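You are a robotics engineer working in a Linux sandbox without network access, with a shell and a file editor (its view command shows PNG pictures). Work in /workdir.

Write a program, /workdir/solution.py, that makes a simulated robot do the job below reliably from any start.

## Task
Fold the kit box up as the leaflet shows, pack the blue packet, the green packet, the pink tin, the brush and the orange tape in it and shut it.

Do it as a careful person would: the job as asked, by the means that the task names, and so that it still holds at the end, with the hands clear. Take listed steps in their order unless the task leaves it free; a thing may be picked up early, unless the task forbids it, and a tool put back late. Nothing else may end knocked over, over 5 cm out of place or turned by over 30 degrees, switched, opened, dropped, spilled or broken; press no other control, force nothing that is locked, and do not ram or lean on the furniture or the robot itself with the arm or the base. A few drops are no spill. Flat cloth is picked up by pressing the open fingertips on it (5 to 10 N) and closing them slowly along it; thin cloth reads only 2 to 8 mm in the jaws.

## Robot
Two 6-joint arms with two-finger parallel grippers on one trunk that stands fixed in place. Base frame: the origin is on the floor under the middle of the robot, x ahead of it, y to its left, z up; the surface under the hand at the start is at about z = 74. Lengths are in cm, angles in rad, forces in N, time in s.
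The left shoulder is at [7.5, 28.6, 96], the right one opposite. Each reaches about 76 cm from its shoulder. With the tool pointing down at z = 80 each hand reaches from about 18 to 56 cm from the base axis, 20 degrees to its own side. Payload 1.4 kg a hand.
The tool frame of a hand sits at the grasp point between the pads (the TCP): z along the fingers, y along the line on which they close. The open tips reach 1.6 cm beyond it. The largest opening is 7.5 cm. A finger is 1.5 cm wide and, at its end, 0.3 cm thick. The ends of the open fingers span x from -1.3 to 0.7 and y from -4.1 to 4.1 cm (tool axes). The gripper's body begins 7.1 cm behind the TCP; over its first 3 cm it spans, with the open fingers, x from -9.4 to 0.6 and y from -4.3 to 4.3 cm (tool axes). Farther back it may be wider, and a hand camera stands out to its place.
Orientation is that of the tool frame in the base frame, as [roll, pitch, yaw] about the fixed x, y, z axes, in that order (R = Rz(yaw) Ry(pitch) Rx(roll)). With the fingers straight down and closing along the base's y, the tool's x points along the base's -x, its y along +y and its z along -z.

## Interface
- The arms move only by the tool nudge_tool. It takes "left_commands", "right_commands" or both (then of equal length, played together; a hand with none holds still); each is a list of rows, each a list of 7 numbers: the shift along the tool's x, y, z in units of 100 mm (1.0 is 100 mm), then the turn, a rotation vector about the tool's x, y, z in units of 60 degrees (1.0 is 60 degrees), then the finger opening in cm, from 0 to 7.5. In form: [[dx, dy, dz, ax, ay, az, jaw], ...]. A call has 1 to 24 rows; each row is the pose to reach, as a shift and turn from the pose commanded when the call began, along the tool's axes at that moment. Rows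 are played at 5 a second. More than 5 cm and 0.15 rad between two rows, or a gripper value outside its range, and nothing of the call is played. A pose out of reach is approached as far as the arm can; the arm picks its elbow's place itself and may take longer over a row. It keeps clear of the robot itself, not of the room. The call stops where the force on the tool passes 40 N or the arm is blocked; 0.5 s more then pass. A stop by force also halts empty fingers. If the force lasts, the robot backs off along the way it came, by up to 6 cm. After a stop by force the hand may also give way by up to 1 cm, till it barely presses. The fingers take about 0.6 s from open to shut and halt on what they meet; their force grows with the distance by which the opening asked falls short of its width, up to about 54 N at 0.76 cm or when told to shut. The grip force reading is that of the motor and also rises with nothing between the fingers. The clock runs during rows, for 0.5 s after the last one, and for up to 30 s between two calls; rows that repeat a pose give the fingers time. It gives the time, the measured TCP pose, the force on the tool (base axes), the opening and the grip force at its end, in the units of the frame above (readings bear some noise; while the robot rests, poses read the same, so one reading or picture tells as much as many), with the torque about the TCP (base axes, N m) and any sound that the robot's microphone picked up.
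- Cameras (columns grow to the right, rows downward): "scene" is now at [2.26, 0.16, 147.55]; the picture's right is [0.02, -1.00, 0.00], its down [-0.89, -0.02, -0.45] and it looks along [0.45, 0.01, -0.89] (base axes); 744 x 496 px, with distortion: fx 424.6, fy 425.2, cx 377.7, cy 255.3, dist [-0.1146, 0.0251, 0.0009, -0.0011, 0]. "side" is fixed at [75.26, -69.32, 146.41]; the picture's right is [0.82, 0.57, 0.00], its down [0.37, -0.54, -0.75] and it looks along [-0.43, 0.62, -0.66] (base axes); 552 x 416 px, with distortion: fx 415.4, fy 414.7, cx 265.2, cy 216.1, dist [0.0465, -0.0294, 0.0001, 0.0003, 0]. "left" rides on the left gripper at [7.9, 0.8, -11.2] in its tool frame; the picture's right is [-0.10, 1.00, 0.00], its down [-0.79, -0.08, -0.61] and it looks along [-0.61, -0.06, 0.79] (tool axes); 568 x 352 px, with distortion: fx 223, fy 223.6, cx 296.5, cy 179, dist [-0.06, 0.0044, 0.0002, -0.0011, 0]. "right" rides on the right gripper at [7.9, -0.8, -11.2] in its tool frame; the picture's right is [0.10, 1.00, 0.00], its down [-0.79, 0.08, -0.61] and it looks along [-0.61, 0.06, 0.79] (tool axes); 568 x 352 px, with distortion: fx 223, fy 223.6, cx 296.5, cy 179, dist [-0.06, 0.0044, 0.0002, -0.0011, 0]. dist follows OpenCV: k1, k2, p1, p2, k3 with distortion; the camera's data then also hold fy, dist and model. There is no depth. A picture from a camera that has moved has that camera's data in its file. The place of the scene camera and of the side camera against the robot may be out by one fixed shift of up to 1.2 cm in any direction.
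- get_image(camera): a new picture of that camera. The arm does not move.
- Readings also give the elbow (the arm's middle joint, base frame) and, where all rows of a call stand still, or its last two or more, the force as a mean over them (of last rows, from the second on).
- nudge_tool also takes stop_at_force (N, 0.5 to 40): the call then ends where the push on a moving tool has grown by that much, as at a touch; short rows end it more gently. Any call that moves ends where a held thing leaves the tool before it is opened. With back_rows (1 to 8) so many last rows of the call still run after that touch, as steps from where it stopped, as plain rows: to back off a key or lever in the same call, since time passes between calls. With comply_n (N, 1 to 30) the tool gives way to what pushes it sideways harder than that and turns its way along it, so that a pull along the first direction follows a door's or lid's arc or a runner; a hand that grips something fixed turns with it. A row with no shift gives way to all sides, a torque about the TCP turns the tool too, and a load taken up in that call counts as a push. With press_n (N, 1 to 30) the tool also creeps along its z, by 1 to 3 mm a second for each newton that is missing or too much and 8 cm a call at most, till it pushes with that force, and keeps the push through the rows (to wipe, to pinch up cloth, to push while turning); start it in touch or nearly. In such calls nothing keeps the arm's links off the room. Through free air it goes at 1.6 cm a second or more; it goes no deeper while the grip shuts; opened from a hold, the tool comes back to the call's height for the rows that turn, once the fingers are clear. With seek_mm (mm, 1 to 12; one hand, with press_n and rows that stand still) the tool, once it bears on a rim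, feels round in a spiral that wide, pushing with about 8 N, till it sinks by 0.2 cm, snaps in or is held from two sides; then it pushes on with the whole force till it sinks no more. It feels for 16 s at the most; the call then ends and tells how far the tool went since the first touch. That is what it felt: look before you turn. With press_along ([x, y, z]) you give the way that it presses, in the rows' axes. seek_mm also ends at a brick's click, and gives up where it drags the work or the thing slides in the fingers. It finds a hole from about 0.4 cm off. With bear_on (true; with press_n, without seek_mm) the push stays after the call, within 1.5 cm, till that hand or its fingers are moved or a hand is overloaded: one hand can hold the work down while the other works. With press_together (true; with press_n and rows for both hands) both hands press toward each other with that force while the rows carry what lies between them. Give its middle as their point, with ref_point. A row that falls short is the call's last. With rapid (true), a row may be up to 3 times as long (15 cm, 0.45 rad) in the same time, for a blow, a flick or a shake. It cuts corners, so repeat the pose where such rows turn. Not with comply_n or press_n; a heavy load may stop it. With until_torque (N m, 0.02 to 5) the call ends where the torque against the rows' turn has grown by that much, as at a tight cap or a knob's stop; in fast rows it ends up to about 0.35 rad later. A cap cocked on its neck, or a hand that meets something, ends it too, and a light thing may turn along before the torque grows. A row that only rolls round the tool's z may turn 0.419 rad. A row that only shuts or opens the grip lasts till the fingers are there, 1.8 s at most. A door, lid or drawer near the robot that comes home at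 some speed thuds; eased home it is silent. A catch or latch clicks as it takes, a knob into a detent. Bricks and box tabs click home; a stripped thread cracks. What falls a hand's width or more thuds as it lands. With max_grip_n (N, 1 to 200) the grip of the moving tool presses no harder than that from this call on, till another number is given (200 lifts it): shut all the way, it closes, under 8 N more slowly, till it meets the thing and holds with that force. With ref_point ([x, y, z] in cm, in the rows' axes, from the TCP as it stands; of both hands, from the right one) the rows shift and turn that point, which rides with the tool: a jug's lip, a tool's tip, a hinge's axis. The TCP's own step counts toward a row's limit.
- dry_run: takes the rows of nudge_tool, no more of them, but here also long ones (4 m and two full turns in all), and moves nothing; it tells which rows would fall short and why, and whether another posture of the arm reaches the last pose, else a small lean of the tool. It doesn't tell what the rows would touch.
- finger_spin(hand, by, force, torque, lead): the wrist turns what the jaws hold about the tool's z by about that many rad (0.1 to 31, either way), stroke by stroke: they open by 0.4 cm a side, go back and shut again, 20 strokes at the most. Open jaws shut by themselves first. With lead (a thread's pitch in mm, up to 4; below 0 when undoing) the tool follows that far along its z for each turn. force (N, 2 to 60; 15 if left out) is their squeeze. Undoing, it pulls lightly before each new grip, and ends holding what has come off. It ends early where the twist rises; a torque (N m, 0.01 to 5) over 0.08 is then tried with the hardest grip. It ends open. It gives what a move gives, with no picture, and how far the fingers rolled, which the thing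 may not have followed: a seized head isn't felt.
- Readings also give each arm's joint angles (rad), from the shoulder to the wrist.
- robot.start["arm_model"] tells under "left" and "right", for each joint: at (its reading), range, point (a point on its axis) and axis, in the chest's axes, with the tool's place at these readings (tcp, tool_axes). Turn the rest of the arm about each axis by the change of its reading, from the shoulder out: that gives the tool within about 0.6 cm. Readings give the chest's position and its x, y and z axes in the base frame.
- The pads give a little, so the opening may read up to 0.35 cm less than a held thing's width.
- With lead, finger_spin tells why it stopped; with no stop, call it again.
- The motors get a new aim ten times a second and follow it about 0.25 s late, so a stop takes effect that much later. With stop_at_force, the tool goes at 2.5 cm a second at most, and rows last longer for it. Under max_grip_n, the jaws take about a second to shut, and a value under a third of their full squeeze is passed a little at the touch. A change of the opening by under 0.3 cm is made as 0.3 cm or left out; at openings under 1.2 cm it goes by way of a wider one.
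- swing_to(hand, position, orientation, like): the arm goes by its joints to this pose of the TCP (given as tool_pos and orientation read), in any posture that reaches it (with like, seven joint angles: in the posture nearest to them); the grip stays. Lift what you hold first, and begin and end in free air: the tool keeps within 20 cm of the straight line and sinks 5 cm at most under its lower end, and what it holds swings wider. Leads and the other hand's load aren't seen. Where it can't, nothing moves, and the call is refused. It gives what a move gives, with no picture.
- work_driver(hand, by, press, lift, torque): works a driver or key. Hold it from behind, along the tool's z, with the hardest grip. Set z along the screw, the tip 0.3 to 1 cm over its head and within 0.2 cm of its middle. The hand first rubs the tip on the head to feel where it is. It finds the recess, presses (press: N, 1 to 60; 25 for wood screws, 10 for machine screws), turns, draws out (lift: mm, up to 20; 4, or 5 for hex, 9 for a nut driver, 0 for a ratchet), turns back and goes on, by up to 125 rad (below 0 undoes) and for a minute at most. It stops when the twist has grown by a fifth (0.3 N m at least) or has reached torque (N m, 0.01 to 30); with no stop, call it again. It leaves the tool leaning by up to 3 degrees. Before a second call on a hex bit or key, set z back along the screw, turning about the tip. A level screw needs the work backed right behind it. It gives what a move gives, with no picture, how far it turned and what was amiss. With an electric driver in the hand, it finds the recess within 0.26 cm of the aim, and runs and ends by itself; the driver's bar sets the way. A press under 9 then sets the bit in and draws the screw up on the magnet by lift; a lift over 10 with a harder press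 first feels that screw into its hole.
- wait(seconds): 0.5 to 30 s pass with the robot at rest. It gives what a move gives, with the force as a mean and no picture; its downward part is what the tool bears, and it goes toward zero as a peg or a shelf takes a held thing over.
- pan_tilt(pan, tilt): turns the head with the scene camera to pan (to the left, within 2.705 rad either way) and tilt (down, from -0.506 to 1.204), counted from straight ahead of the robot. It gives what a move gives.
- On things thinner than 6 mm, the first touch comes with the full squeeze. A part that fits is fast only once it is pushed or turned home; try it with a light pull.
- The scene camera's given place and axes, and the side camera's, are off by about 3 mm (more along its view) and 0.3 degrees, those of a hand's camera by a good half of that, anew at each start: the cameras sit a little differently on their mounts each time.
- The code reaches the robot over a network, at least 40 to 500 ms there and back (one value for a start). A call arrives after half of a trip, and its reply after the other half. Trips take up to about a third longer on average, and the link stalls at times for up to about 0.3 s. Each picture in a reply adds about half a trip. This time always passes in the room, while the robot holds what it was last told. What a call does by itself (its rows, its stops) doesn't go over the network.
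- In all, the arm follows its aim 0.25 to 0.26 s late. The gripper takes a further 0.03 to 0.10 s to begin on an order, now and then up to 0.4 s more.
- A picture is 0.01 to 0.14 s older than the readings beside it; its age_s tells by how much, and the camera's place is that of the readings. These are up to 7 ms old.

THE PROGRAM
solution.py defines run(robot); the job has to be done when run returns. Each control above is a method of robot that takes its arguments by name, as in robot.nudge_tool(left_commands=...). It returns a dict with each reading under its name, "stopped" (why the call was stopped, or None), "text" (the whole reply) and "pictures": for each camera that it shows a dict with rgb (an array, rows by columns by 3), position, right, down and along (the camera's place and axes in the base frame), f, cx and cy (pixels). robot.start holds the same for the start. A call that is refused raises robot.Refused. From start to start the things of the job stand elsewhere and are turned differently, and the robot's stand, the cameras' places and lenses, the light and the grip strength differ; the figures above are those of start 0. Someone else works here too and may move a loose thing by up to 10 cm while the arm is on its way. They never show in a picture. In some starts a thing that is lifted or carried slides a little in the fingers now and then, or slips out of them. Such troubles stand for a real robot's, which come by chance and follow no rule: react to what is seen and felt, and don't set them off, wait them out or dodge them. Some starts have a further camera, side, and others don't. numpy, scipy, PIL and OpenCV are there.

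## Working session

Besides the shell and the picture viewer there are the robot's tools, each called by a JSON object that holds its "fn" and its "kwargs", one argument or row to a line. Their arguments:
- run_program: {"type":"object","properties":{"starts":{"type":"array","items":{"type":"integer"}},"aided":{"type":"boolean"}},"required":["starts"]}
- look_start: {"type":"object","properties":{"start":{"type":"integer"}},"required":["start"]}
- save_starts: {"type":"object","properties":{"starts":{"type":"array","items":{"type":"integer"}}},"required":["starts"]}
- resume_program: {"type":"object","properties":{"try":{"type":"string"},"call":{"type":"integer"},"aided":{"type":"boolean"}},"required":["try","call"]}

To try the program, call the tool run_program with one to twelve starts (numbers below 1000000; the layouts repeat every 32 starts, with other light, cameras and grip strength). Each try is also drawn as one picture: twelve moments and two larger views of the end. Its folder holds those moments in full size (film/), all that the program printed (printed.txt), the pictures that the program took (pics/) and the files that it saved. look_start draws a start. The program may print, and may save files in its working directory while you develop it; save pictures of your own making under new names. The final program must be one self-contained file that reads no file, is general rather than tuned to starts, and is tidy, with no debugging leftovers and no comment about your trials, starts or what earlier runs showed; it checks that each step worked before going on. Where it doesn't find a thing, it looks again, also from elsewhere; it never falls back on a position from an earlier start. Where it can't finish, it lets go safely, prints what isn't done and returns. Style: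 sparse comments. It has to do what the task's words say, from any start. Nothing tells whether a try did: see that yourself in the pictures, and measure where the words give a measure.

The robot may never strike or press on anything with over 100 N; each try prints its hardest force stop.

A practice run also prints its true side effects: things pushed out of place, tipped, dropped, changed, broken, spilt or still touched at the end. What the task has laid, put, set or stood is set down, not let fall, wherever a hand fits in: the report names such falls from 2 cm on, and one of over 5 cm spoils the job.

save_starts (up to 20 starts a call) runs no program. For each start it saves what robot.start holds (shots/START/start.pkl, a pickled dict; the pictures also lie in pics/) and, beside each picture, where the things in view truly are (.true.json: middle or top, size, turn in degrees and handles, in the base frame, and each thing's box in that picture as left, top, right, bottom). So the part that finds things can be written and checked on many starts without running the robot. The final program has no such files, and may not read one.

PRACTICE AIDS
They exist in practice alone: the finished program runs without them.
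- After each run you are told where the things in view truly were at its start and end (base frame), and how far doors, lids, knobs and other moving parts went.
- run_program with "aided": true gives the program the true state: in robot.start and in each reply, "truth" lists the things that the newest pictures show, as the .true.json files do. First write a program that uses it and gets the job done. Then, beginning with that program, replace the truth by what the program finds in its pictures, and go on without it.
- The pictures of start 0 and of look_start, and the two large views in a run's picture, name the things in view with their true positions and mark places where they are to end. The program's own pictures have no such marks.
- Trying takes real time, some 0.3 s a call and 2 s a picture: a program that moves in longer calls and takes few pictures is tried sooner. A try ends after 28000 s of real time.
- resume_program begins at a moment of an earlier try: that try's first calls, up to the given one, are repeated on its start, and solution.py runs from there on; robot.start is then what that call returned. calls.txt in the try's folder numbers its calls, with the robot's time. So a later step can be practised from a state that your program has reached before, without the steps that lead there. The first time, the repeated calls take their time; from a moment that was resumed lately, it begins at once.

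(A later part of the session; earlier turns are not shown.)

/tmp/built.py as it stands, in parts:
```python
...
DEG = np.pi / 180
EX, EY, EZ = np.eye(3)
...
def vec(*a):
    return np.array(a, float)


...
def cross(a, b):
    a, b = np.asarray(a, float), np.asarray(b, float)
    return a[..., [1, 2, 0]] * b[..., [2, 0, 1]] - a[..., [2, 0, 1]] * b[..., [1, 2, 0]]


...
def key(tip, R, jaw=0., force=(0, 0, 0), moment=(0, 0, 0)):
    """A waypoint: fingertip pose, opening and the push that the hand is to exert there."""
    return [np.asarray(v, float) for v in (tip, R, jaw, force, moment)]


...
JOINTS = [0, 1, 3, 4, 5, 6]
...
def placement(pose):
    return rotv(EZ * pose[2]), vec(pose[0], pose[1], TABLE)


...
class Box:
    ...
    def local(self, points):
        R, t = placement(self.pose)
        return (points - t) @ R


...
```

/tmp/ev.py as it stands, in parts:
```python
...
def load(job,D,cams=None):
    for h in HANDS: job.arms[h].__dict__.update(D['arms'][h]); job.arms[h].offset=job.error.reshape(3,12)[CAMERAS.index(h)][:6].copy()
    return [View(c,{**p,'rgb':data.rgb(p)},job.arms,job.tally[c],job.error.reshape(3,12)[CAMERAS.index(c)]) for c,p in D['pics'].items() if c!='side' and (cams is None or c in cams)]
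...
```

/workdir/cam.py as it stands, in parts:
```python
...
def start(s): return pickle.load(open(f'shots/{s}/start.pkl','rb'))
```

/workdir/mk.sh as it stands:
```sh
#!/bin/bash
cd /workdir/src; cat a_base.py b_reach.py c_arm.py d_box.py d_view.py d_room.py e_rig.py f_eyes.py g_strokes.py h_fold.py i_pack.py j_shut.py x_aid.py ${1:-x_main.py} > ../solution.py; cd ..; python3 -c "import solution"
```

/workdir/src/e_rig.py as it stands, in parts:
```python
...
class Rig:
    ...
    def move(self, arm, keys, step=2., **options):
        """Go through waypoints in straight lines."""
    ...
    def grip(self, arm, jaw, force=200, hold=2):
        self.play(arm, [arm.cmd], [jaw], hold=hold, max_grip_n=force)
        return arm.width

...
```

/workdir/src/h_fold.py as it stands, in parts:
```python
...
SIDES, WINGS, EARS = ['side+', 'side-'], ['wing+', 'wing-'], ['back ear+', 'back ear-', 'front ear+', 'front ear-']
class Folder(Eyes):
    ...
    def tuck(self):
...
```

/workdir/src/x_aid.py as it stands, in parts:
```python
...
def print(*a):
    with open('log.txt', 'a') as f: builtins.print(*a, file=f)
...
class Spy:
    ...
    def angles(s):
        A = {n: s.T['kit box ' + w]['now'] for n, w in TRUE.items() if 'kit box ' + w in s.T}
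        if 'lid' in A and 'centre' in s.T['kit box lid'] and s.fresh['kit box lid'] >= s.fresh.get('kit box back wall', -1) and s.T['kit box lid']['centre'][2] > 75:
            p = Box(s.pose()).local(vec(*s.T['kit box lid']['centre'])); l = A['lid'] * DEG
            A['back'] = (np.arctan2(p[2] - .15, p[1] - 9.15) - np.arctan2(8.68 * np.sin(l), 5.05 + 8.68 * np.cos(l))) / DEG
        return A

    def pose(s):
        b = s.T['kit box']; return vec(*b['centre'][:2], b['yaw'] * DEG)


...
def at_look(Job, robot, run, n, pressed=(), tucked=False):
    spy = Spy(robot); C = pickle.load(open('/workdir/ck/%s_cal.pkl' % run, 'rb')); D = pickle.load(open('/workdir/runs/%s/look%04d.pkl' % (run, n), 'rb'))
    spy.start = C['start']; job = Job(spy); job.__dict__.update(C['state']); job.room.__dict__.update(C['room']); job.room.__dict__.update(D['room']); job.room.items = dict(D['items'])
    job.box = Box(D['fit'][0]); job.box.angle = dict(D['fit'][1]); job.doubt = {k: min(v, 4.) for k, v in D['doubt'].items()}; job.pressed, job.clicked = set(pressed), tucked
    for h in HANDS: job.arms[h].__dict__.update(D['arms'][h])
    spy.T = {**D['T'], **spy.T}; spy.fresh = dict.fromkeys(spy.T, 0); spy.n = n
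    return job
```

```bash
cd /workdir; ls -t /tmp/*.py | head -40 | tr '\n' ' '; echo; for r in 110 111 112 113 114 115 116 117 118; do d=$(ls -d runs/${r}_* ); echo "== $d"; grep -v 'stopped' $d/log.txt | cut -c1-110 | head -24; done
```

```text
/tmp/p10b.py /tmp/p13.py /tmp/built.py /tmp/cap2.py /tmp/cap.py /tmp/blk.py /tmp/p12.py /tmp/mont.py /tmp/p11.py /tmp/mt.py /tmp/p10.py /tmp/p9.py /tmp/t14.py /tmp/p7.py /tmp/p8.py /tmp/t13.py /tmp/p6.py /tmp/t12.py /tmp/ed2.py /tmp/ed1.py /tmp/t20.py /tmp/p2b.py /tmp/p5.py /tmp/p2.py /tmp/sighted.py /tmp/p4.py /tmp/p1.py /tmp/e.py /tmp/p3.py /tmp/ps.py /tmp/t.py /tmp/t7.py /tmp/t6.py /tmp/t5.py /tmp/a.py /tmp/p.py /tmp/t11.py /tmp/t10.py /tmp/t4.py /tmp/t9.py 
== runs/110_start45
356 f/t/i 45 1 54 e 103 89 [-17.38, 11.85] 60 [-17.41, 11.71] 60 [-17.11, 11.79] 60 w 6.20 sq 0 F [-0.5  1.1]
358 f/t/i 45 1 54 e 103 89 [-17.38, 6.85] 60 [-17.42, 6.58] 60 [-17.13, 6.87] 60 w 6.20 sq 0 F [-0.4  1.3]
360 f/t/i 46 1 58 e 103 89 [-15.42, 6.45] 60 [-15.4, 6.33] 60 [-15.22, 6.68] 60 w 6.20 sq 0 F [-0.3  0.5]
362 f/t/i 55 1 62 e 78 89 [-13.96, 6.6] 59 [-13.77, 6.42] 59 [-13.47, 6.54] 59 w 6.20 sq 0 F [-0.4  1.5]
364 f/t/i 63 2 67 e 81 89 [-12.56, 6.51] 59 [-12.25, 6.42] 59 [-12.31, 7.55] 60 w 6.20 sq 0 F [-0.5  1.1]
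366 f/t/i 68 3 75 e 83 89 [-11.26, 6.17] 59 [-11.01, 5.91] 59 [-10.85, 6.09] 59 w 6.20 sq 0 F [-0.4  0.9]
368 f/t/i 66 3 76 e 82 89 [-11.5, 6.17] 59 [-11.24, 5.91] 59 [-11.37, 7.62] 61 w 6.20 sq 0 F [-0.4  0.9]
370 f/t/i 72 5 85 e 84 89 [-10.34, 5.61] 59 [-10.15, 5.16] 59 [-9.99, 5.25] 59 w 6.20 sq 0 F [-0.4 -0.7]
372 f/t/i 78 5 83 e 86 89 [-8.89, 6.1] 59 [-8.46, 5.74] 59 [-8.38, 5.79] 59 w 4.08 sq 1 F [0.3 0.7]
374 f/t/i 91 4 80 e 97 94 [-7.55, 5.2] 67 [-6.86, 5.34] 66 [-6.89, 5.5] 66 w 5.02 sq 1 F [ 2.9 -3.3]
376 f/t/i 92 5 86 e 100 104 [-7.58, 2.86] 78 [-6.83, 4.99] 75 [-6.91, 5.34] 74 w 4.38 sq 9 F [  4.7 -19.3]
378 f/t/i 92 3 93 e 99 102 [-7.97, 1.94] 83 [-7.21, 4.95] 80 [-7.3, 5.33] 79 w 3.52 sq 17 F [  4.2 -22.1]
380 f/t/i 91 2 99 e 97 98 [-8.42, 1.4] 87 [-7.65, 4.96] 84 [-7.49, 5.36] 84 w 2.62 sq 21 F [  3.1 -21.8]
382 f/t/i 91 7 88 e 96 96 [-9.05, 1.4] 90 [-8.45, 5.61] 87 [-8.36, 6.15] 88 w 0.00 sq 43 F [  2.  -20.2]
382 tuck -0.25 [-3.  -8.4  5.6] 0.0 42.6 f91 t6.6 s95.1
0, in seat
    raise Trouble('end')
<run_path>.Trouble: end

== runs/111_start45
356 f/t/i 45 1 54 e 103 89 [-17.41, 11.79] 60 [-17.3, 11.61] 60 [-17.05, 11.74] 60 w 6.20 sq 0 F [-1.1  1.8]
358 f/t/i 45 1 54 e 103 89 [-17.41, 6.79] 60 [-17.39, 6.57] 60 [-17.16, 6.89] 60 w 6.20 sq 0 F [-0.5  1.1]
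360 f/t/i 45 1 57 e 103 89 [-15.46, 6.38] 60 [-15.44, 6.2] 60 [-15.32, 6.52] 60 w 6.20 sq 0 F [-0.3  0.7]
362 f/t/i 55 1 62 e 78 89 [-13.99, 6.54] 59 [-13.79, 6.38] 59 [-13.58, 6.55] 59 w 6.20 sq 0 F [-0.2  1. ]
364 f/t/i 62 2 66 e 81 89 [-12.59, 6.48] 59 [-12.34, 6.39] 59 [-12.42, 7.52] 60 w 6.20 sq 0 F [0.2 0.2]
366 f/t/i 68 3 74 e 83 89 [-11.27, 6.16] 59 [-11.09, 5.93] 59 [-11.0, 6.12] 59 w 6.20 sq 0 F [0.2 0.1]
368 f/t/i 74 4 83 e 85 89 [-10.09, 5.61] 59 [-9.96, 5.26] 59 [-9.94, 5.44] 59 w 6.20 sq 0 F [ 0.1 -1.1]
370 f/t/i 79 5 82 e 86 89 [-8.65, 6.1] 59 [-8.34, 5.71] 59 [-8.3, 5.79] 59 w 4.08 sq 1 F [0.6 0.8]
372 f/t/i 92 5 84 e 102 100 [-7.35, 4.45] 60 [-6.83, 4.47] 59 [-6.85, 4.7] 59 w 5.32 sq 2 F [ 0.6 -5. ]
374 f/t/i 93 7 86 e 104 111 [-7.34, 2.47] 68 [-6.85, 4.4] 65 [-6.99, 4.75] 64 w 4.56 sq 5 F [  5.2 -19.9]
376 f/t/i 92 4 93 e 103 104 [-7.73, 1.74] 76 [-7.16, 4.6] 73 [-7.33, 5.04] 72 w 3.58 sq 15 F [  5.8 -23.7]
378 f/t/i 92 -0 101 e 101 102 [-8.17, 1.36] 85 [-7.54, 4.88] 82 [-7.69, 5.32] 81 w 2.72 sq 29 F [  3.9 -23. ]
380 f/t/i 91 6 83 e 96 96 [-8.8, 1.4] 90 [-8.47, 5.65] 88 [-8.45, 6.23] 89 w 0.00 sq 46 F [  2.5 -20.6]
380 tuck 0.0 [-2.9 -8.5  5.6] 0.0 46.0 f91 t6.2 s89.6
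385 788s tucked r m0.9 False | [43. -2. -5.]   fro 41/52 top 60/1 inn 101/62 s+ 81~82 fe+ 76/90 be+ 84/85 s- 8
== runs/112_start45
364 f/t/i 74 5 87 e 85 89 [-8.81, 5.8] 57 [-8.6, 5.46] 57 [-8.49, 5.56] 57 w 4.68 sq 0 F [ 0.2 -0.2]
366 f/t/i 88 5 87 e 102 89 [-7.73, 4.47] 61 [-7.16, 4.52] 60 [-7.1, 4.71] 59 w 5.40 sq 1 F [-0.3 -5.4]
368 f/t/i 94 7 87 e 111 118 [-8.08, 2.45] 68 [-6.78, 3.92] 64 [-6.79, 4.24] 64 w 5.76 sq 3 F [ -0.4 -15.9]
370 f/t/i 93 6 90 e 110 118 [-8.33, 1.64] 76 [-6.88, 4.34] 71 [-6.94, 4.74] 70 w 4.36 sq 12 F [  2.4 -21.5]
372 f/t/i 93 3 95 e 110 117 [-8.44, 1.35] 85 [-7.54, 4.97] 81 [-7.66, 5.44] 81 w 2.70 sq 17 F [  3.6 -22.5]
374 f/t/i 92 6 84 e 101 103 [-9.02, 1.4] 90 [-8.44, 5.63] 88 [-8.35, 6.34] 89 w 0.00 sq 42 F [  2.2 -20.8]
374 tuck -0.22 [-2.9 -8.4  5.6] 0.0 41.5 f92 t6.1 s90.4
379 785s tucked r m0.9 False | [43. -2. -5.]   fro 41/52 top 58/1 inn 70/62 s+ 81~82 fe+ 78/90 be+ 84/85 s- 83
== runs/113_start45
358 f/t/i 46 1 58 e 103 89 [-15.2, 5.7] 45 [-15.09, 5.48] 45 [-14.92, 6.2] 45 w 7.46 sq 0 F [-1.  1.]
360 f/t/i 59 1 64 e 80 89 [-12.84, 5.9] 45 [-12.73, 5.69] 45 [-12.92, 6.32] 45 w 7.46 sq 0 F [0.1 0.6]
362 f/t/i 69 2 69 e 83 89 [-10.56, 5.96] 45 [-10.28, 5.92] 45 [-10.25, 6.22] 45 w 6.16 sq 0 F [-0.4  1.1]
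364 f/t/i 74 3 73 e 85 89 [-9.08, 5.96] 44 [-8.76, 5.92] 43 [-8.69, 6.15] 43 w 4.96 sq 0 F [0.1 0.1]
366 f/t/i 86 2 67 e 88 89 [-8.14, 5.73] 45 [-7.61, 5.74] 44 [-7.57, 5.99] 44 w 5.38 sq 1 F [0.3 0.7]
368 f/t/i 91 2 68 e 93 96 [-7.37, 5.72] 51 [-6.92, 5.79] 51 [-6.99, 5.73] 50 w 5.40 sq 1 F [2.5 0.6]
370 f/t/i 89 2 68 e 90 89 [-7.82, 5.66] 51 [-7.08, 5.94] 50 [-7.22, 5.87] 49 w 5.38 sq 1 F [1.7 0.9]
372 f/t/i 88 2 68 e 89 89 [-8.1, 5.44] 51 [-7.26, 5.83] 49 [-7.31, 5.91] 48 w 5.38 sq 1 F [ 2.5 -0.7]
374 f/t/i 90 3 82 e 92 90 [-7.87, 4.13] 60 [-6.97, 4.88] 58 [-6.91, 5.12] 57 w 5.38 sq 0 F [ 2.9 -6.9]
376 f/t/i 91 6 93 e 93 95 [-7.45, 2.54] 68 [-6.83, 4.09] 65 [-6.94, 4.42] 65 w 5.12 sq 2 F [  2.8 -18.3]
g left the tool; the commanded pose is now the measured one

== runs/114_start45
358 f/t/i 46 1 58 e 103 89 [-15.2, 5.7] 45 [-15.05, 5.55] 45 [-14.86, 6.24] 45 w 7.46 sq 0 F [-1.2  1. ]
360 f/t/i 59 1 64 e 80 89 [-12.84, 5.9] 45 [-12.65, 5.74] 45 [-12.77, 6.3] 45 w 7.46 sq 0 F [-0.4  1.1]
362 f/t/i 68 3 69 e 83 89 [-10.56, 5.96] 45 [-10.3, 5.92] 45 [-10.25, 6.19] 44 w 6.16 sq 0 F [-0.1  0.8]
364 f/t/i 74 3 73 e 85 89 [-9.08, 5.96] 44 [-8.74, 5.95] 44 [-8.61, 6.18] 43 w 4.96 sq 1 F [-0.3  0.6]
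366 f/t/i 85 2 68 e 88 89 [-8.14, 5.73] 45 [-7.68, 5.72] 45 [-7.67, 5.97] 44 w 5.38 sq 1 F [0.5 0.7]
368 f/t/i 91 2 67 e 93 96 [-7.37, 5.72] 51 [-6.93, 5.86] 50 [-7.06, 5.72] 49 w 5.40 sq 1 F [3.  0.1]
370 f/t/i 89 3 85 e 91 90 [-7.27, 4.34] 60 [-6.86, 4.77] 59 [-6.83, 5.02] 58 w 5.70 sq 1 F [ 1.7 -7.5]
372 f/t/i 91 5 96 e 92 94 [-7.82, 2.39] 68 [-6.97, 3.68] 65 [-7.03, 4.0] 64 w 6.06 sq 3 F [  0.7 -17.2]
374 f/t/i 90 14 109 e 90 90 [-8.22, 1.61] 76 [-7.02, 2.6] 73 [-7.02, 2.9] 72 w 4.44 sq 8 F [ -1.4 -13.1]
376 f/t/i 89 29 114 e 90 90 [-8.27, 1.35] 85 [-7.45, 2.11] 82 [-7.43, 2.5] 83 w 3.28 sq 46 F [ 0.2 -9.1]
378 f/t/i 91 57 122 e 90 90 [-8.8, 1.4] 90 [-8.65, 1.87] 90 [-8.66, 2.36] 91 w 0.80 sq 50 F [ 0.1 -2.6]
378 tuck [-3.2 -8.7  1.9] 0.8 50.0 f91 t56.8 s179.3
379 stroke 0.82 [-3.4 -8.9  2.1] 24.89 f90 t59.1 s179.4
380 up 1.6 f90 t58.9 s172.6
382 stroke 0.88 [-3.5 -8.9  2. ] 25.15 f90 t60.9 s179.5
383 up 1.58 f90 t69.1 s178.3
385 stroke 0.88 [-3.4 -8.9  1.9] 24.75 f90 t70.5 s180.1
    386 heard: click, click
386 up 1.58 f90 t81.5 s179.1
391 803s tucked r m0.9 True | [43. -3. -4.]   fro 90/90 top 86/81 inn 176/179 s+ 89~82 fe+ 95/90 be+ 83~85 s- 
== runs/115_start41
529 l tip [-13.8  22.7   4.8] plan [-14.1  22.8   4.6] w 4.1 F [-0.1  0.2  1.4] [ 0.9 -0.8 -2.6] q [ 0.3 -0.1 
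530 l tip [-13.1  22.9   1.2] plan [-12.6  22.8   1.3] w 4.1 F [-5.6  2.9  9.8] [  5.5  -4.1 -11.9] q [ 0.3  0
531 l tip [-13.1  22.9   1.2] plan [-12.5  22.8   1. ] w 4.1 F [-7.1  4.8 19.9] [  9.6  -7.4 -24.6] q [ 0.3  0
532 l tip [-13.2  22.9   0.9] plan [-11.2  22.8   1. ] w 4.1 F [-10.9   8.4  32.9] [ 12.1  -8.9 -29.8] q [ 0.2
533 l tip [-13.6  22.9   0.9] plan [-13.6  22.9   0.9] w 3.0 F [-3.5  2.7  8.9] [-3.2  2.6  8.2] q [ 0.2  0.2 

== runs/116_start48
696 plan [62.  29.5 81.8] [0. 0. 0.] is [61.8 29.1 81.4] z [ 0.5  0.  -0.9] x [-0. -1. -0.] felt [-1.8  0.9  3
697 plan [64.  29.5 76.6] [0. 0. 0.] is [63.9 29.2 76.4] z [ 0.5  0.  -0.9] x [-0. -1. -0.] felt [-0.8  0.6  1
698 plan [64.  29.5 75.8] [-0.  -0.  -4.5] is [63.8 29.3 76. ] z [ 0.5  0.  -0.9] x [-0. -1. -0.] felt [-0.   
{'name': 'brush', 'centre': [62.9, 30.3, 74.9], 'size': [8.0, 3.0, 1.9], 'yaw': 96.0, 'tilt': 0, 'foot_top_z':
700 plan [54.1 39.4 75.8] [-1.4  1.4 -4.5] is [54.1 39.7 75.8] z [ 0.5  0.  -0.9] x [-0. -1. -0.] felt [-1.5  
{'name': 'brush', 'centre': [53.2, 40.7, 74.9], 'size': [8.0, 3.0, 1.9], 'yaw': 96.0, 'tilt': 0, 'foot_top_z':
702 plan [54.1 39.4 75.8] [0. 0. 0.] is [54.1 39.6 75.8] z [ 0.5  0.  -0.9] x [-0. -1. -0.] felt [ 0.2 -0.3 -0
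703 plan [54.1 39.4 81.8] [0. 0. 0.] is [53.7 39.4 81.5] z [ 0.5  0.  -0.9] x [-0. -1. -0.] felt [ 0.2 -0.1  0
705 1605s drag l m4.9 brush [54.4 40.  -1.5] | [46. -7.  4.] [ 0.9 -0.6 -0.5]  fro 90/89 top 90/87 inn 180/179
== runs/117_start57
resumed /workdir/ck/109_start57_cal.pkl
44 [-0.61 -0.24  1.99  1.26  1.58 -0.03] [-0.62 -0.25  1.99  1.27  1.57 -0.03] ["right joints allow a turn abo
45 [ 0.87  0.85  1.28  0.74  1.54 -0.27] [ 0.88  0.87  1.25  0.73  1.55 -0.28] ["left joints allow a turn abou
46 [ 0.88  0.85  1.28  0.73  1.54 -0.27] [ 0.88  0.87  1.25  0.73  1.55 -0.28] ["left joints allow a turn abou
49 [ 0.88  0.94  1.33  0.6   1.55 -0.27] [ 0.88  0.96  1.33  0.59  1.55 -0.27] ["left joints allow a turn abou
50 [ 0.87  0.96  1.33  0.61  1.54 -0.27] [ 0.85  1.14  1.43  0.7   1.52 -0.26] ["left joints allow a turn abou
== runs/118_start41
539 1202s review None | [43. -4.  0.] [-0.4 -0.4  0.3]  fro 90/90 top 90/79 inn 180/179 s+ 90/89 fe+ 90~90 be+
550 1224s review None | [43. -4.  0.] [-0.4 -0.4  0.3]  
```

```bash
cd /workdir; cat >> src/x_aid.py <<'EOF'


def at_any(Job, robot, places, pressed=(), tucked=False):
    q = np.r_[np.array(robot.start['left_joint angles'])[JOINTS], np.array(robot.start['right_joint angles'])[JOINTS]]
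    def off(place):
        D = pickle.load(open('/workdir/runs/%s/look%04d.pkl' % place, 'rb'))
        return abs(np.r_[D['arms']['left']['q'], D['arms']['right']['q']] - q).max()
    place = min(places, key=off); print('at', place, '%.3f' % off(place))
    return at_look(Job, robot, *place, pressed, tucked)
EOF
cat > /tmp/q1.py <<'EOF'


class Trial(Dev, Job):
    def st(self, what, arm):
        T = self.robot.angles(); tip, R = arm.pose(); P = self.robot.pose(); B = Box(P); Q = placement(P)[0].T @ R
        print(self.robot.n, what, 'w%.2f sq%.0f' % (arm.width, arm.squeeze), B.local(tip), 'heel %.0f yaw %.1f roll %.1f' % (np.arcsin(R[2, 0]) / DEG, np.arcsin(Q[0, 1]) / DEG, np.arcsin(Q[2, 1]) / DEG),
              'f%.0f t%.1f s%.1f' % (T['front'], T['top'], T['top'] + T['inner']), P / vec(1, 1, DEG), 'CLICK' * self.clicked)

    def seat(self, arm, upright, foot, heeled):
        u, heel = placement(self.box.pose)[0][:, 0], heeled @ vec(-8.5, 0, -8.7)
        tip = arm.pose()[0]
        for rocking in range(7):
            if arm.width > 1 and not self.clicked:
                self.move(arm, [key(tip, upright, 0, up * EZ, moment * u) for moment, up in ((110, 3), (-90, -5), (0, 0))], step=.5, may_slip=2)
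                self.st('rock', arm)
        self.st('closed', arm)
        jaw = .9
        self.grip(arm, jaw, hold=4); self.st('eased', arm)
        tip = vec(*arm.pose()[0][:2], foot[2])
        self.move(arm, [key(tip, upright, jaw)], step=1., may_slip=2); self.st('up', arm)
        self.move(arm, [key(tip, heeled, jaw)], step=1., may_slip=2); self.st('heeled', arm)
        for force in (8, 16, 25):
            tip = vec(*arm.pose()[0][:2], foot[2])
            self.move(arm, [key(tip, heeled, jaw, -force * EZ, .8 * force * cross(EZ, heel))], step=1., hold=2, may_slip=2); self.st('press %d' % force, arm)
        for jaw in (.6, .9, .6, 1., .7, 1.3, .9):
            if self.clicked: break
            self.grip(arm, jaw, hold=4); self.st('jaw %.1f' % jaw, arm)
        self.grip(arm, 1.6, hold=8); self.st('open', arm)


def run(robot):
    job = at_any(Trial, robot, [('122_start53', 387), ('122_start55', 407), ('122_start40', 359), ('122_start45', 324), ('122_start34', 410)], SIDES)
    try: job.tuck()
    except Exception:
        import traceback; print(traceback.format_exc()[-500:])
EOF
./mk.sh /tmp/q1.py; ls runs/122_start53/look038* runs/122_start55/look040* runs/122_start40/look035* runs/122_start45/look032*
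```

```text
runs/122_start40/look0359.pkl
runs/122_start45/look0324.pkl
runs/122_start45/look0327.pkl
runs/122_start53/look0387.pkl
runs/122_start55/look0407.pkl
```

{"fn": "resume_program", "kwargs": {
  "try": "122_start53",
  "call": 387,
  "aided": true
}}

```text
start 53: the program ran to its end; ended at 867 s after 18 calls; force stops 1, the hardest at 40 N; side effects: wj kit lid is still touched; picture: runs/123_start53/film.png
truly, at the start (base frame, cm): kit box middle [39.3, 18.7, 74.1], turned 6.0 degrees; blue packet middle [32.4, -18.4, 74.9], turned 136.0 degrees; kit box inside top [39.2, 18.8, 74.3], turned 6.0 degrees; green packet middle [59.5, -16.2, 74.9], turned -135.0 degrees; pink tin middle [64.9, -0.4, 74.8], turned 26.0 degrees; brush middle [25.1, 59.7, 74.9], turned -101.0 degrees; orange tape middle [35.5, 64.0, 74.9], turned -97.0 degrees; kit box lid flap middle [35.7, 52.1, 74.1], turned to 0.0 degrees (shut 90.0, open 0.0); kit box left lid wing middle [25.2, 40.6, 74.1], turned to 0.0 degrees (shut 90.0, open 0.0); kit box lid middle [36.8, 41.5, 74.1], turned to 0.0 degrees (shut 90.0, open 0.0); clamp bar middle [50.0, -54.0, 74.5], turned 0.0 degrees; kit box left back ear middle [25.4, 28.9, 74.1], turned to 0.0 degrees (shut 90.0, open 0.0); kit box right lid wing middle [48.4, 43.0, 74.1], turned to 0.0 degrees (shut 90.0, open 0.0); kit box back wall middle [38.0, 30.3, 74.1], turned to -0.0 degrees (shut 90.0, open 0.0); purple swatch middle [41.0, -71.0, 74.4], turned -90.0 degrees; orange swatch middle [59.9, -62.0, 74.4], turned -90.0 degrees
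truly, at the end (base frame, cm): kit box middle [42.3, -4.3, 74.2], turned 8.0 degrees; blue packet middle [38.4, -28.6, 74.9], turned 91.0 degrees; kit box inside top [42.3, -4.1, 74.3], turned 8.0 degrees; green packet middle [62.6, -16.0, 74.9], turned -114.0 degrees; pink tin middle [64.9, -0.4, 74.8], turned 26.0 degrees; brush middle [25.1, 59.7, 74.9], turned -101.0 degrees; orange tape middle [35.5, 64.0, 74.9], turned -97.0 degrees; kit box left lid wing middle [27.6, 17.2, 74.2], turned to 0.3 degrees (shut 90.0, open 0.0); kit box lid middle [39.2, 18.5, 74.1], turned to 0.1 degrees (shut 90.0, open 0.0); kit box wall top middle [43.5, -13.0, 79.3], turned to 80.6 degrees (shut 90.0, open 0.0); kit box left front ear middle [36.3, -14.0, 76.8], turned to 89.6 degrees (shut 90.0, open 0.0); kit box inner wall middle [43.4, -12.6, 76.9], turned to 98.5 degrees (shut 90.0, open 0.0); kit box front wall middle [43.5, -13.4, 76.7], turned to 89.5 degrees (shut 90.0, open 0.0); kit box left side middle [32.2, -5.6, 76.7], turned to 88.9 degrees (shut 90.0, open 0.0); kit box lid flap middle [37.7, 29.1, 74.2], turned to 0.2 degrees (shut 90.0, open 0.0); kit box back wall middle [40.7, 7.4, 74.1], turned to -0.1 degrees (shut 90.0, open 0.0)
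truly, parts that move: kit box lid flap turns from 90 (shut) to 0 (open) degrees: 0 at the start, 0 to 0.2 on the way, 0.2 at the end; kit box left lid wing turns from 90 (shut) to 0 (open) degrees: 0 at the start, 0 to 0.3 on the way, 0.3 at the end; kit box lid turns from 90 (shut) to 0 (open) degrees: 0 at the start, -0.2 to 6.7 on the way, 0.1 at the end; kit box left back ear turns from 90 (shut) to 0 (open) degrees: 0 at the start, -43.9 to 161.2 on the way, 84.1 at the end; kit box right lid wing turns from 90 (shut) to 0 (open) degrees: 0 at the start, 0 to 0.2 on the way, 0.2 at the end; kit box back wall turns from 90 (shut) to 0 (open) degrees: -0 at the start, -8.5 to 1.5 on the way, -0.1 at the end; kit box left side turns from 90 (shut) to 0 (open) degrees: 0 at the start, 0 to 152.1 on the way, 88.9 at the end; kit box right back ear turns from 90 (shut) to 0 (open) degrees: 0 at the start, -44.9 to 154.3 on the way, 82.6 at the end
```

{"fn": "resume_program", "kwargs": {
  "try": "122_start45",
  "call": 324,
  "aided": true
}}

```text
start 45: the program ran to its end; ended at 750 s after 28 calls; force stops 0; side effects: wj kit lid is still touched; picture: runs/124_start45/film.png
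truly, at the start (base frame, cm): kit box middle [39.8, -2.5, 74.1], turned -17.0 degrees; blue packet middle [61.4, -26.0, 74.9], turned 58.0 degrees; kit box inside top [39.8, -2.3, 74.3], turned -17.0 degrees; green packet middle [34.3, -40.6, 74.9], turned -105.0 degrees; pink tin middle [43.5, -30.0, 74.8], turned 167.0 degrees; brush middle [37.7, 46.2, 74.9], turned 52.0 degrees; orange tape middle [55.7, 41.0, 74.9], turned 147.0 degrees; kit box lid flap middle [49.8, 29.7, 74.1], turned to 0.0 degrees (shut 90.0, open 0.0); kit box left lid wing middle [35.5, 23.2, 74.1], turned to 0.0 degrees (shut 90.0, open 0.0); kit box inner wall middle [34.6, -19.1, 74.1], turned to -0.0 degrees (shut 90.0, open 0.0); kit box wall top middle [35.4, -16.4, 74.1], turned to -0.0 degrees (shut 90.0, open 0.0); kit box lid middle [46.6, 19.4, 74.1], turned to 0.0 degrees (shut 90.0, open 0.0); kit box front wall middle [36.3, -13.7, 74.1], turned to -0.0 degrees (shut 90.0, open 0.0); clamp bar middle [55.0, -69.0, 74.5], turned 0.0 degrees; kit box left front ear middle [24.1, -9.9, 74.1], turned to -0.0 degrees (shut 90.0, open 0.0); kit box right front ear middle [48.4, -17.5, 74.1], turned to -0.0 degrees (shut 90.0, open 0.0)
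truly, at the end (base frame, cm): kit box middle [39.2, -2.4, 74.2], turned 6.0 degrees; blue packet middle [61.4, -26.0, 74.9], turned 58.0 degrees; kit box inside top [39.2, -2.2, 74.3], turned 6.0 degrees; green packet middle [34.3, -40.6, 74.9], turned -105.0 degrees; pink tin middle [43.5, -30.0, 74.8], turned 167.0 degrees; brush middle [37.7, 46.2, 74.9], turned 52.0 degrees; orange tape middle [55.7, 41.0, 74.9], turned 147.0 degrees; kit box lid middle [37.0, 20.4, 74.1], turned to 0.1 degrees (shut 90.0, open 0.0); kit box inner wall middle [40.2, -12.5, 79.8], turned to 71.6 degrees (shut 90.0, open 0.0); kit box right lid wing middle [48.6, 21.9, 74.2], turned to 0.4 degrees (shut 90.0, open 0.0); kit box wall top middle [40.4, -14.7, 78.5], turned to 33.6 degrees (shut 90.0, open 0.0); kit box left front ear middle [32.6, -12.0, 77.0], turned to 88.1 degrees (shut 90.0, open 0.0); kit box front wall middle [40.3, -13.1, 76.2], turned to 51.2 degrees (shut 90.0, open 0.0); kit box lid flap middle [35.9, 31.1, 74.1], turned to 0.1 degrees (shut 90.0, open 0.0); kit box back wall middle [38.1, 9.3, 74.1], turned to -0.1 degrees (shut 90.0, open 0.0); kit box right front ear middle [47.5, -10.7, 76.9], turned to 84.0 degrees (shut 90.0, open 0.0)
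truly, parts that move: kit box lid flap turns from 90 (shut) to 0 (open) degrees: 0 at the start, 0 to 0.1 on the way, 0.1 at the end; kit box left lid wing turns from 90 (shut) to 0 (open) degrees: 0 at the start, 0 to 0.3 on the way, 0.2 at the end; kit box inner wall turns from 90 (shut) to 0 (open) degrees: -0 at the start, -0.1 to 124.3 on the way, 71.6 at the end; kit box wall top turns from 90 (shut) to 0 (open) degrees: -0 at the start, -1.8 to 60 on the way, 33.6 at the end; kit box lid turns from 90 (shut) to 0 (open) degrees: 0 at the start, -0.2 to 1 on the way, 0.1 at the end; kit box front wall turns from 90 (shut) to 0 (open) degrees: -0 at the start, -1 to 93 on the way, 51.2 at the end; kit box left front ear turns from 90 (shut) to 0 (open) degrees: -0 at the start, -17.1 to 167.8 on the way, 88.1 at the end; kit box right front ear turns from 90 (shut) to 0 (open) degrees: -0 at the start, -40.5 to 147.9 on the way, 84 at the end
```

```bash
cd /workdir; for d in $(ls -d runs/* | tail -2); do echo == $d; cut -c1-150 $d/log.txt | head -30; done
```

```text
== runs/123_start53
at ('122_start53', 387) 0.004
393 tuck [-3.3 -8.9  0.7] 0.84 45.3 f91 t57.2 s179.3
393 closed w0.84 sq45 [-3.3 -8.6  0.7] heel 0 yaw -0.2 roll -1.0 f91 t57.2 s179.3 [40.4 -4.5  5. ] 
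394 eased w1.01 sq6 [-3.1 -8.6  0.8] heel 0 yaw -1.1 roll -0.8 f90 t56.5 s177.7 [40.4 -4.5  4. ] 
395 up w1.03 sq7 [-3.2 -8.5  1.6] heel -0 yaw -1.2 roll -0.6 f90 t57.4 s178.1 [40.4 -4.5  4. ] 
396 heeled w1.01 sq6 [-3.5 -8.5  1.1] heel 21 yaw -0.3 roll 0.2 f90 t58.9 s178.6 [42.  -4.3  7. ] 
397 press 8 w0.97 sq4 [-3.8 -8.4  1.7] heel 24 yaw 0.4 roll -0.2 f90 t59.7 s178.7 [42.3 -4.3  8. ] 
398 press 16 w0.97 sq4 [-3.7 -8.4  1.8] heel 24 yaw 0.3 roll -0.3 f90 t60.8 s178.9 [42.3 -4.3  8. ] 
    399 heard: click, click
399 press 25 w0.97 sq5 [-3.5 -8.3  1.6] heel 24 yaw -0.0 roll -0.0 f90 t80.3 s180.1 [42.3 -4.3  8. ] CLICK
400 open w1.57 sq0 [-3.4 -8.4  1.6] heel 24 yaw 0.5 roll 0.3 f90 t80.9 s179.1 [42.3 -4.3  8. ] CLICK
405 866s tucked r m1.9 True | [42. -4.  9.]   fro 91/90 top 86/81 inn 177/179 s+ 90~86 fe+ 95/90 be+ 82~83 s- 88/89 fe- 87/90 be- 83~84
== runs/124_start45
at ('122_start45', 324) 0.005
330 tuck [-3.3 -7.9  2.8] 2.48 45.0 f89 t30.5 s144.8
331 rock w0.80 sq59 [-3.5 -8.6  3.1] heel -0 yaw 0.7 roll -1.8 f91 t55.8 s179.2 [39.2 -2.4  6. ] 
331 closed w0.80 sq59 [-3.5 -8.6  3.1] heel -0 yaw 0.7 roll -1.8 f91 t55.8 s179.2 [39.2 -2.4  6. ] 
332 eased w0.90 sq38 [-3.5 -8.6  3.1] heel -0 yaw 0.7 roll -1.5 f91 t52.7 s177.0 [39.2 -2.4  6. ] 
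333 up w0.98 sq9 [-3.4 -8.7  2.9] heel 0 yaw 0.4 roll 0.2 f90 t54.5 s175.8 [39.2 -2.4  6. ] 
334 heeled w0.96 sq8 [-3.9 -8.8  2.7] heel 26 yaw 0.5 roll -0.1 f90 t57.0 s177.4 [39.2 -2.4  6. ] 
    335 stopped in row 2 (right hand): the held thing left the tool; the commanded pose is now the measured one
337 press 8 w0.80 sq60 [-3.8 -8.8  2.7] heel 26 yaw 0.5 roll 0.1 f91 t57.7 s179.4 [39.2 -2.4  6. ] 
338 press 16 w0.80 sq60 [-3.8 -8.8  2.7] heel 26 yaw 0.5 roll 0.5 f90 t57.8 s179.4 [39.2 -2.4  6. ] 
339 press 25 w0.80 sq60 [-3.9 -8.9  2.7] heel 26 yaw 0.5 roll 0.4 f90 t58.4 s179.4 [39.2 -2.4  6. ] 
340 jaw 0.6 w0.86 sq21 [-4.  -8.8  2.4] heel 27 yaw 0.6 roll 0.8 f90 t60.0 s179.5 [39.2 -2.4  6. ] 
341 jaw 0.9 w1.26 sq5 [-4.1 -8.7  3.1] heel 27 yaw 0.9 roll 1.4 f90 t55.7 s173.4 [39.2 -2.4  6. ] 
342 jaw 0.6 w0.84 sq31 [-4.1 -8.8  3.1] heel 27 yaw 0.8 roll 1.2 f90 t58.0 s179.3 [39.2 -2.4  6. ] 
343 jaw 1.0 w1.02 sq6 [-4.1 -8.6  3.1] heel 27 yaw 0.7 roll 1.4 f90 t55.4 s175.9 [39.2 -2.4  6. ] 
344 jaw 0.7 w0.84 sq25 [-4.2 -8.7  3.1] heel 27 yaw 0.7 roll 1.3 f90 t57.9 s179.1 [39.2 -2.4  6. ] 
345 jaw 1.3 w1.28 sq2 [-4.1 -8.6  3.2] heel 27 yaw 0.8 roll 1.6 f90 t54.7 s171.2 [39.2 -2.4  6. ] 
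346 jaw 0.9 w0.94 sq10 [-4.2 -8.7  3.1] heel 27 yaw 0.7 roll 1.3 f90 t56.9 s177.5 [39.2 -2.4  6. ] 
347 open w1.58 sq2 [-4.2 -8.5  3.2] heel 27 yaw 1.2 roll 1.7 f90 t52.4 s165.8 [39.2 -2.4  6. ] 
352 749s tucked r m2.0 False | [39. -2.  5.]   fro 48/51 top 53/34 inn 107/105 s+ 83~86 fe+ 81/84 be+ 84~85 s- 84/83 fe- 89/88 be- 88~89
```

```bash
cd /workdir; cut -c1-220 runs/124_start45/forces.txt; echo; cut -c1-220 runs/123_start53/forces.txt; ls runs/124_start45 runs/124_start45/film runs/124_start45/pics; tail -25 runs/124_start45/calls.txt | cut -c1-150
```

```text
336 l plan [  0.   0. -18.] read [-1.8 -0.2 19.3] felt [  0.2  -1.9 -17.5] q [0.1 0.8 1.8 0.6 1.3 0.2] tip [41.8 20.7 73.9] z [ 0.  -0.2 -1. ] w 0.0 
338 r plan [  0.   0. -16.] read [ 5.4  2.5 18.3] felt [ -7.2  -0.4 -18.3] q [0.4 1.1 1.1 1.4 1.4 0.3] tip [ 36.4 -11.6  76.7] z [-0.4 -0.  -0.9] w 0.8 
339 r plan [  0.   0. -25.] read [ 4.1  0.8 26. ] felt [-10.5  -1.  -25.6] q [0.4 1.1 1.  1.4 1.4 0.3] tip [ 36.3 -11.6  76.7] z [-0.4 -0.  -0.9] w 0.8 
340 r plan [  0.   0. -25.] read [ 4.3  2.1 24.5] felt [-10.2  -1.1 -24.5] q [0.4 1.1 1.  1.4 1.4 0.3] tip [ 36.1 -11.6  76.4] z [-0.4 -0.  -0.9] w 0.9 
341 r plan [  0.   0. -25.] read [0.5 3.3 1.8] felt [-10.9  -1.3 -26.7] q [0.4 1.1 1.  1.4 1.4 0.3] tip [ 36.1 -11.4  77.1] z [-0.5 -0.  -0.9] w 1.3 
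342 r plan [  0.   0. -25.] read [-1.6  0.2 -0.2] felt [-10.8  -1.1 -26.8] q [0.4 1.1 1.  1.4 1.4 0.3] tip [ 36.  -11.5  77.1] z [-0.5 -0.  -0.9] w 0.8 
343 r plan [  0.   0. -25.] read [0.  0.2 0.6] felt [-10.8  -1.4 -26.7] q [0.4 1.1 1.  1.4 1.4 0.3] tip [ 36.  -11.4  77.1] z [-0.5 -0.  -0.9] w 1.0 
344 r plan [  0.   0. -25.] read [ 2.2  1.1 -0.1] felt [-10.8  -1.2 -26.8] q [0.4 1.1 1.  1.4 1.4 0.3] tip [ 36.  -11.5  77.1] z [-0.5 -0.  -0.9] w 0.8 
345 r plan [  0.   0. -25.] read [1.5 0.9 0.8] felt [-10.7  -1.3 -26.9] q [0.4 1.1 1.  1.4 1.4 0.3] tip [ 36.  -11.4  77.2] z [-0.5 -0.  -0.9] w 1.3 
346 r plan [  0.   0. -25.] read [1.1 0.5 1.4] felt [-10.8  -1.3 -26.7] q [0.4 1.1 1.  1.4 1.4 0.3] tip [ 36.  -11.5  77.1] z [-0.5 -0.  -0.9] w 0.9 
347 r plan [  0.   0. -25.] read [-0.5  0.1  1.6] felt [-10.7  -1.4 -26.9] q [0.4 1.1 1.  1.4 1.4 0.3] tip [ 35.9 -11.3  77.2] z [-0.5 -0.  -0.9] w 1.6 

398 r plan [  0.   0. -16.] read [-6.8  0.3 16.5] felt [ -4.9  -0.1 -12.2] q [0.4 1.3 0.7 1.5 1.4 0.3] tip [ 39.8 -13.1  75.8] z [-0.4 -0.1 -0.9] w 1.0 
399 r plan [  0.   0. -25.] read [-2.1  1.2 23.6] felt [ -9.8  -0.8 -22.9] q [0.4 1.3 0.7 1.5 1.4 0.3] tip [ 40.  -13.   75.6] z [-0.4 -0.1 -0.9] w 1.0 
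400 r plan [  0.   0. -25.] read [-2.9  0.4 23.9] felt [-10.   -0.6 -23. ] q [0.3 1.3 0.7 1.5 1.4 0.3] tip [ 40.1 -13.1  75.6] z [-0.4 -0.  -0.9] w 1.6 
runs/124_start45:
calls.txt
film
film.png
forces.txt
log.txt
look0327.pkl
look0352.pkl
pics
printed.txt
solution.py

runs/124_start45/film:
00_0s.png
01_27s.png
02_67s.png
03_96s.png
04_138s.png
05_179s.png
06_257s.png
07_322s.png
08_454s.png
09_571s.png
10_736s.png
11_750s.png

runs/124_start45/pics:
372_right.json
372_right.png
374_scene.json
374_scene.png
375_right.json
375_right.png
400_scene.json
400_scene.png
401_right.json
401_right.png
328 702.0 s nudge_tool
329 705.2 s nudge_tool
330 710.0 s nudge_tool
331 712.8 s nudge_tool
332 714.7 s nudge_tool
333 716.0 s nudge_tool
334 718.5 s nudge_tool
335 719.9 s nudge_tool
336 721.0 s nudge_tool
337 722.4 s nudge_tool
338 724.2 s nudge_tool
339 726.0 s nudge_tool
340 727.8 s nudge_tool
341 730.9 s nudge_tool
342 732.7 s nudge_tool
343 734.4 s nudge_tool
344 736.2 s nudge_tool
345 738.1 s nudge_tool
346 740.1 s nudge_tool
347 742.7 s nudge_tool
348 745.1 s nudge_tool
349 746.9 s nudge_tool
350 748.8 s nudge_tool
351 749.1 s get_image
352 749.5 s get_image
```

```bash
cd /workdir; for x in "45 330 359" "34 416 443" "40 365 385" "46 411 421" "39 350 360" "53 393 403" "55 413 424"; do set -- $x; echo "== $1"; awk -v a=$2 -v b=$3 '$1>=a && $1<=b && $2=="r"' runs/122_start$1/forces.txt | sed -e 's/  */ /g; s/\[ /[/g; s/q \[[^]]*\]//; s/z \[[^]]*\]//; s/felt \[[^]]*\]//' | cut -c1-100; done | head -120
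```

```text
== 45
332 r plan [0. 0. -12.] read [-0.4 -0.4 14.1]   tip [36.1 -11.6 76.6]  w 0.8 
333 r plan [0. 0. -12.] read [1.4 0.7 0.4]   tip [35.8 -11.3 77.1]  w 1.6 
334 r plan [0. 0. -12.] read [1.7 0.1 0.7]   tip [35.8 -11.5 77.1]  w 1.0 
335 r plan [0. 0. -23.] read [2.4 -0.2 23.7]   tip [35.9 -11.5 76. ]  w 0.9 
336 r plan [0. 0. -23.] read [0. 0.2 2.5]   tip [35.9 -11.6 76.5]  w 1.6 
337 r plan [0. 0. -23.] read [-1. -0.2 0.6]   tip [35.9 -11.7 76.6]  w 0.9 
338 r plan [0. 0. -23.] read [2.3 1.6 23.2]   tip [35.8 -11.6 76. ]  w 0.9 
339 r plan [0. 0. -23.] read [-0.3 0.2 2.8]   tip [35.8 -11.4 76.6]  w 1.6 
340 r plan [0. 0. -23.] read [0.4 -0.2 0.5]   tip [35.8 -11.5 76.6]  w 0.9 
341 r plan [0. 0. -23.] read [1.9 0.2 21.5]   tip [35.9 -11.5 76. ]  w 0.9 
342 r plan [0. 0. -23.] read [1.3 0.8 2.3]   tip [35.8 -11.4 76.6]  w 1.6 
343 r plan [0. 0. -23.] read [-1.7 -0.9 -0.8]   tip [35.8 -11.7 76.6]  w 0.9 
348 r plan [0. 0. -12.] read [-8.2 -2.2 14. ]   tip [35.3 -11.7 76.4]  w 0.8 
349 r plan [0. 0. -12.] read [0. 1. 2.4]   tip [35.2 -11.4 76.7]  w 1.6 
350 r plan [0. 0. -12.] read [-1.9 -1. 0.3]   tip [35.2 -11.6 76.7]  w 0.9 
351 r plan [0. 0. -26.] read [3.1 0.3 25.8]   tip [35.1 -11.7 76.1]  w 0.9 
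352 r plan [0. 0. -26.] read [0. 0.3 2.2]   tip [35.2 -11.6 76.7]  w 1.6 
353 r plan [0. 0. -26.] read [0.2 -0.4 0.4]   tip [35.2 -11.7 76.7]  w 0.9 
354 r plan [0. 0. -26.] read [4.2 0.4 26.5]   tip [35.1 -11.8 76. ]  w 0.9 
355 r plan [0. 0. -26.] read [0.8 0.3 2.7]   tip [35.1 -11.5 76.7]  w 1.6 
356 r plan [0. 0. -26.] read [1.3 -0.1 -0.3]   tip [35.1 -11.7 76.7]  w 0.9 
357 r plan [0. 0. -26.] read [3.5 0.4 25.5]   tip [35. -11.7 76. ]  w 0.9 
358 r plan [0. 0. -26.] read [1.3 0.8 1.7]   tip [35.1 -11.5 76.7]  w 1.6 
359 r plan [0. 0. -26.] read [0.2 -0.1 0.6]   tip [35.1 -11.7 76.7]  w 0.9 
== 34
419 r plan [0. 0. -12.] read [2.6 -0.2 18.8]   tip [34.8 -14.8 77.7]  w 0.8 
420 r plan [0. 0. -12.] read [-1. -0.4 0.6]   tip [34.7 -14.6 78.1]  w 1.4 
421 r plan [0. 0. -12.] read [-0.2 0.2 -0.2]   tip [34.7 -14.8 78.1]  w 0.9 
422 r plan [0. 0. -23.] read [0.8 -1.5 24. ]   tip [34.4 -14.9 76.6]  w 0.9 
423 r plan [0. 0. -23.] read [0.5 0.7 3.6]   tip [34.4 -14.7 77.1]  w 1.6 
424 r plan [0. 0. -23.] read [1.5 0.5 0.8]   tip [34.4 -14.9 77.1]  w 0.9 
425 r plan [0. 0. -23.] read [2.4 -0.2 22.5]   tip [34.3 -14.9 76.5]  w 0.9 
426 r plan [0. 0. -23.] read [1. -0.1 3.1]   tip [34.4 -14.8 77. ]  w 1.6 
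427 r plan [0. 0. -23.] read [-0.3 -0.7 0.1]   tip [34.4 -14.9 77. ]  w 0.9 
428 r plan [0. 0. -23.] read [2.2 -0.9 22.9]   tip [34.3 -14.9 76.5]  w 0.9 
429 r plan [0. 0. -23.] read [0.1 0.4 3.5]   tip [34.4 -14.8 77. ]  w 1.6 
430 r plan [0. 0. -23.] read [0.7 -0.1 0.7]   tip [34.4 -14.9 77. ]  w 0.9 
435 r plan [0. 0. -12.] read [-5. 0. 15.2]   tip [33.9 -14.9 76.6]  w 0.8 
436 r plan [0. 0. -12.] read [-4.8 -1.1 14.7]   tip [33.9 -15. 76.7]  w 1.6 
437 r plan [0. 0. -12.] read [-2.5 0.3 14.9]   tip [33.9 -14.9 76.7]  w 0.9 
438 r plan [0. 0. -26.] read [2.3 -1. 26.2]   tip [33.7 -15. 76.5]  w 0.9 
439 r plan [0. 0. -26.] read [-3.3 -2. 27. ]   tip [33.8 -15.1 76.4]  w 1.6 
440 r plan [0. 0. -26.] read [0.2 -0.3 26.9]   tip [33.8 -15. 76.3]  w 0.9 
441 r plan [0. 0. -26.] read [0.6 0.2 27. ]   tip [33.8 -15. 76.3]  w 0.9 
442 r plan [0. 0. -26.] read [-3.5 -1.6 26.3]   tip [33.9 -15.1 76.2]  w 1.6 
== 40
367 r plan [0. 0. -12.] read [-9.6 -3.2 11.3]   tip [36.6 -14.9 75.2]  w 0.8 
368 r plan [0. 0. -12.] read [-2.8 -0.9 10.9]   tip [36.4 -14.5 75.4]  w 1.6 
369 r plan [0. 0. -12.] read [-1.4 -1.4 12.4]   tip [36.5 -14.7 75.4]  w 1.3 
374 r plan [0. 0. -12.] read [-10. -2.3 12. ]   tip [35.9 -15.1 76. ]  w 0.8 
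375 r plan [0. 0. -12.] read [-5.1 -1.2 12.4]   tip [35.9 -14.8 76.1]  w 1.6 
376 r plan [0. 0. -12.] read [-3.7 0.7 12.4]   tip [35.9 -15. 76.1]  w 1.0 
377 r plan [0. 0. -26.] read [0.6 1.8 25.7]   tip [36. -15.1 75.5]  w 0.9 
378 r plan [0. 0. -26.] read [-2.6 -1.4 24.6]   tip [36.2 -15.2 75.4]  w 1.6 
379 r plan [0. 0. -26.] read [-1. 0.5 25. ]   tip [36. -15. 75.4]  w 1.0 
380 r plan [0. 0. -26.] read [-11.7 -3.6 25. ]   tip [36.2 -15. 75.5]  w 1.0 
381 r plan [0. 0. -26.] read [-3. -2.1 23.7]   tip [36.2 -15.1 75.5]  w 1.6 
382 r plan [0. 0. -26.] read [-3.5 -0.8 24.7]   tip [36.2 -15. 75.6]  w 1.0 
383 r plan [0. 0. -26.] read [-11.6 -3.6 24.4]   tip [36.2 -15. 75.6]  w 1.0 
384 r plan [0. 0. -26.] read [-4.6 -1.7 23.7]   tip [36.2 -15.2 75.7]  w 1.6 
385 r plan [0. 0. -26.] read [-0.1 0. 24.3]   tip [36. -15.1 75.7]  w 0.9 
== 46
413 r plan [0. 0. -12.] read [-8.6 -1.2 14.4]   tip [37.5 -11.9 76.4]  w 0.8 
414 r plan [0. 0. -12.] read [-2.5 -1.5 13.1]   tip [37.5 -11.8 76.5]  w 1.6 
415 r plan [0. 0. -12.] read [1.2 0.4 14.5]   tip [37.5 -11.9 76.4]  w 0.9 
416 r plan [0. 0. -23.] read [4.1 1.9 23.4]   tip [37.4 -11.9 76.2]  w 0.9 
417 r plan [0. 0. -23.] read [-3.2 -0.3 23.6]   tip [37.5 -12. 76.1]  w 1.6 
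418 r plan [0. 0. -23.] read [-1.2 -0.1 23.6]   tip [37.6 -11.9 76.1]  w 0.9 
419 r plan [0. 0. -23.] read [-9.2 -1.5 22.1]   tip [37.6 -11.9 76.1]  w 0.9 
420 r plan [0. 0. -23.] read [-3.5 -0.2 22.5]   tip [37.6 -12.1 76.1]  w 1.6 
== 39
352 r plan [0. 0. -12.] read [-8.6 -1.1 15.8]   tip [38.2 -11.9 76.8]  w 0.8 
353 r plan [0. 0. -12.] read [-5.6 -1. 15.1]   tip [38.2 -11.9 76.8]  w 1.6 
354 r plan [0. 0. -12.] read [-0.4 0.5 16.3]   tip [38.2 -11.8 76.8]  w 0.9 
355 r plan [0. 0. -23.] read [-4.5 -1.8 25.4]   tip [38.2 -11.9 76.9]  w 0.9 
356 r plan [0. 0. -23.] read [-3.1 -2.1 25.5]   tip [38.1 -12. 76.9]  w 1.6 
357 r plan [0. 0. -23.] read [-3.8 -1. 25.9]   tip [38.2 -11.9 76.9]  w 0.9 
358 r plan [0. 0. -23.] read [1.9 0.9 25.5]   tip [38. -11.9 76.8]  w 0.9 
359 r plan [0. 0. -23.] read [-2.5 -2. 25.2]   tip [38.1 -12.1 76.7]  w 1.6 
== 53
394 r plan [0. 0. -12.] read [-9.9 -2.5 10.5]   tip [40.4 -13.3 74.5]  w 0.8 
395 r plan [0. 0. -12.] read [1.2 0.8 12.3]   tip [40.2 -13. 74.8]  w 1.5 
396 r plan [0. 0. -12.] read [0.6 -0.1 11.8]   tip [40.1 -13.1 74.8]  w 1.3 
401 r plan [0. 0. -12.] read [-9.7 -1.4 12.1]   tip [39. -13.7 75.5]  w 0.8 
402 r plan [0. 0. -12.] read [-4.1 -0.8 12. ]   tip [39. -13.4 75.8]  w 1.7 
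403 r plan [0. 0. -12.] read [0.3 0.4 12.7]   tip [38.9 -13.6 75.7]  w 1.3 
== 55
415 r plan [0. 0. -12.] read [-9.2 -3.6 11.8]   tip [38.1 -19.1 75.3]  w 0.8 
416 r plan [0. 0. -12.] read [-3.6 -1.4 11.3]   tip [38. -18.8 75.5]  w 1.7 
417 r plan [0. 0. -12.] read [-2.2 -1.6 11.9]   tip [38. -18.9 75.5]  w 1.2 
422 r plan [0. 0. -12.] read [-11.3 -1.8 12.6]   tip [37.5 -19.3 76. ]  w 0.8 
423 r plan [0. 0. -12.] read [-3. -1.5 12.2]   tip [37.4 -19.1 76.1]  w 1.6 
424 r plan [0. 0. -12.] read [-3.1 -0.6 12.5]   tip [37.5 -19.2 76.1]  w 1.2 
```

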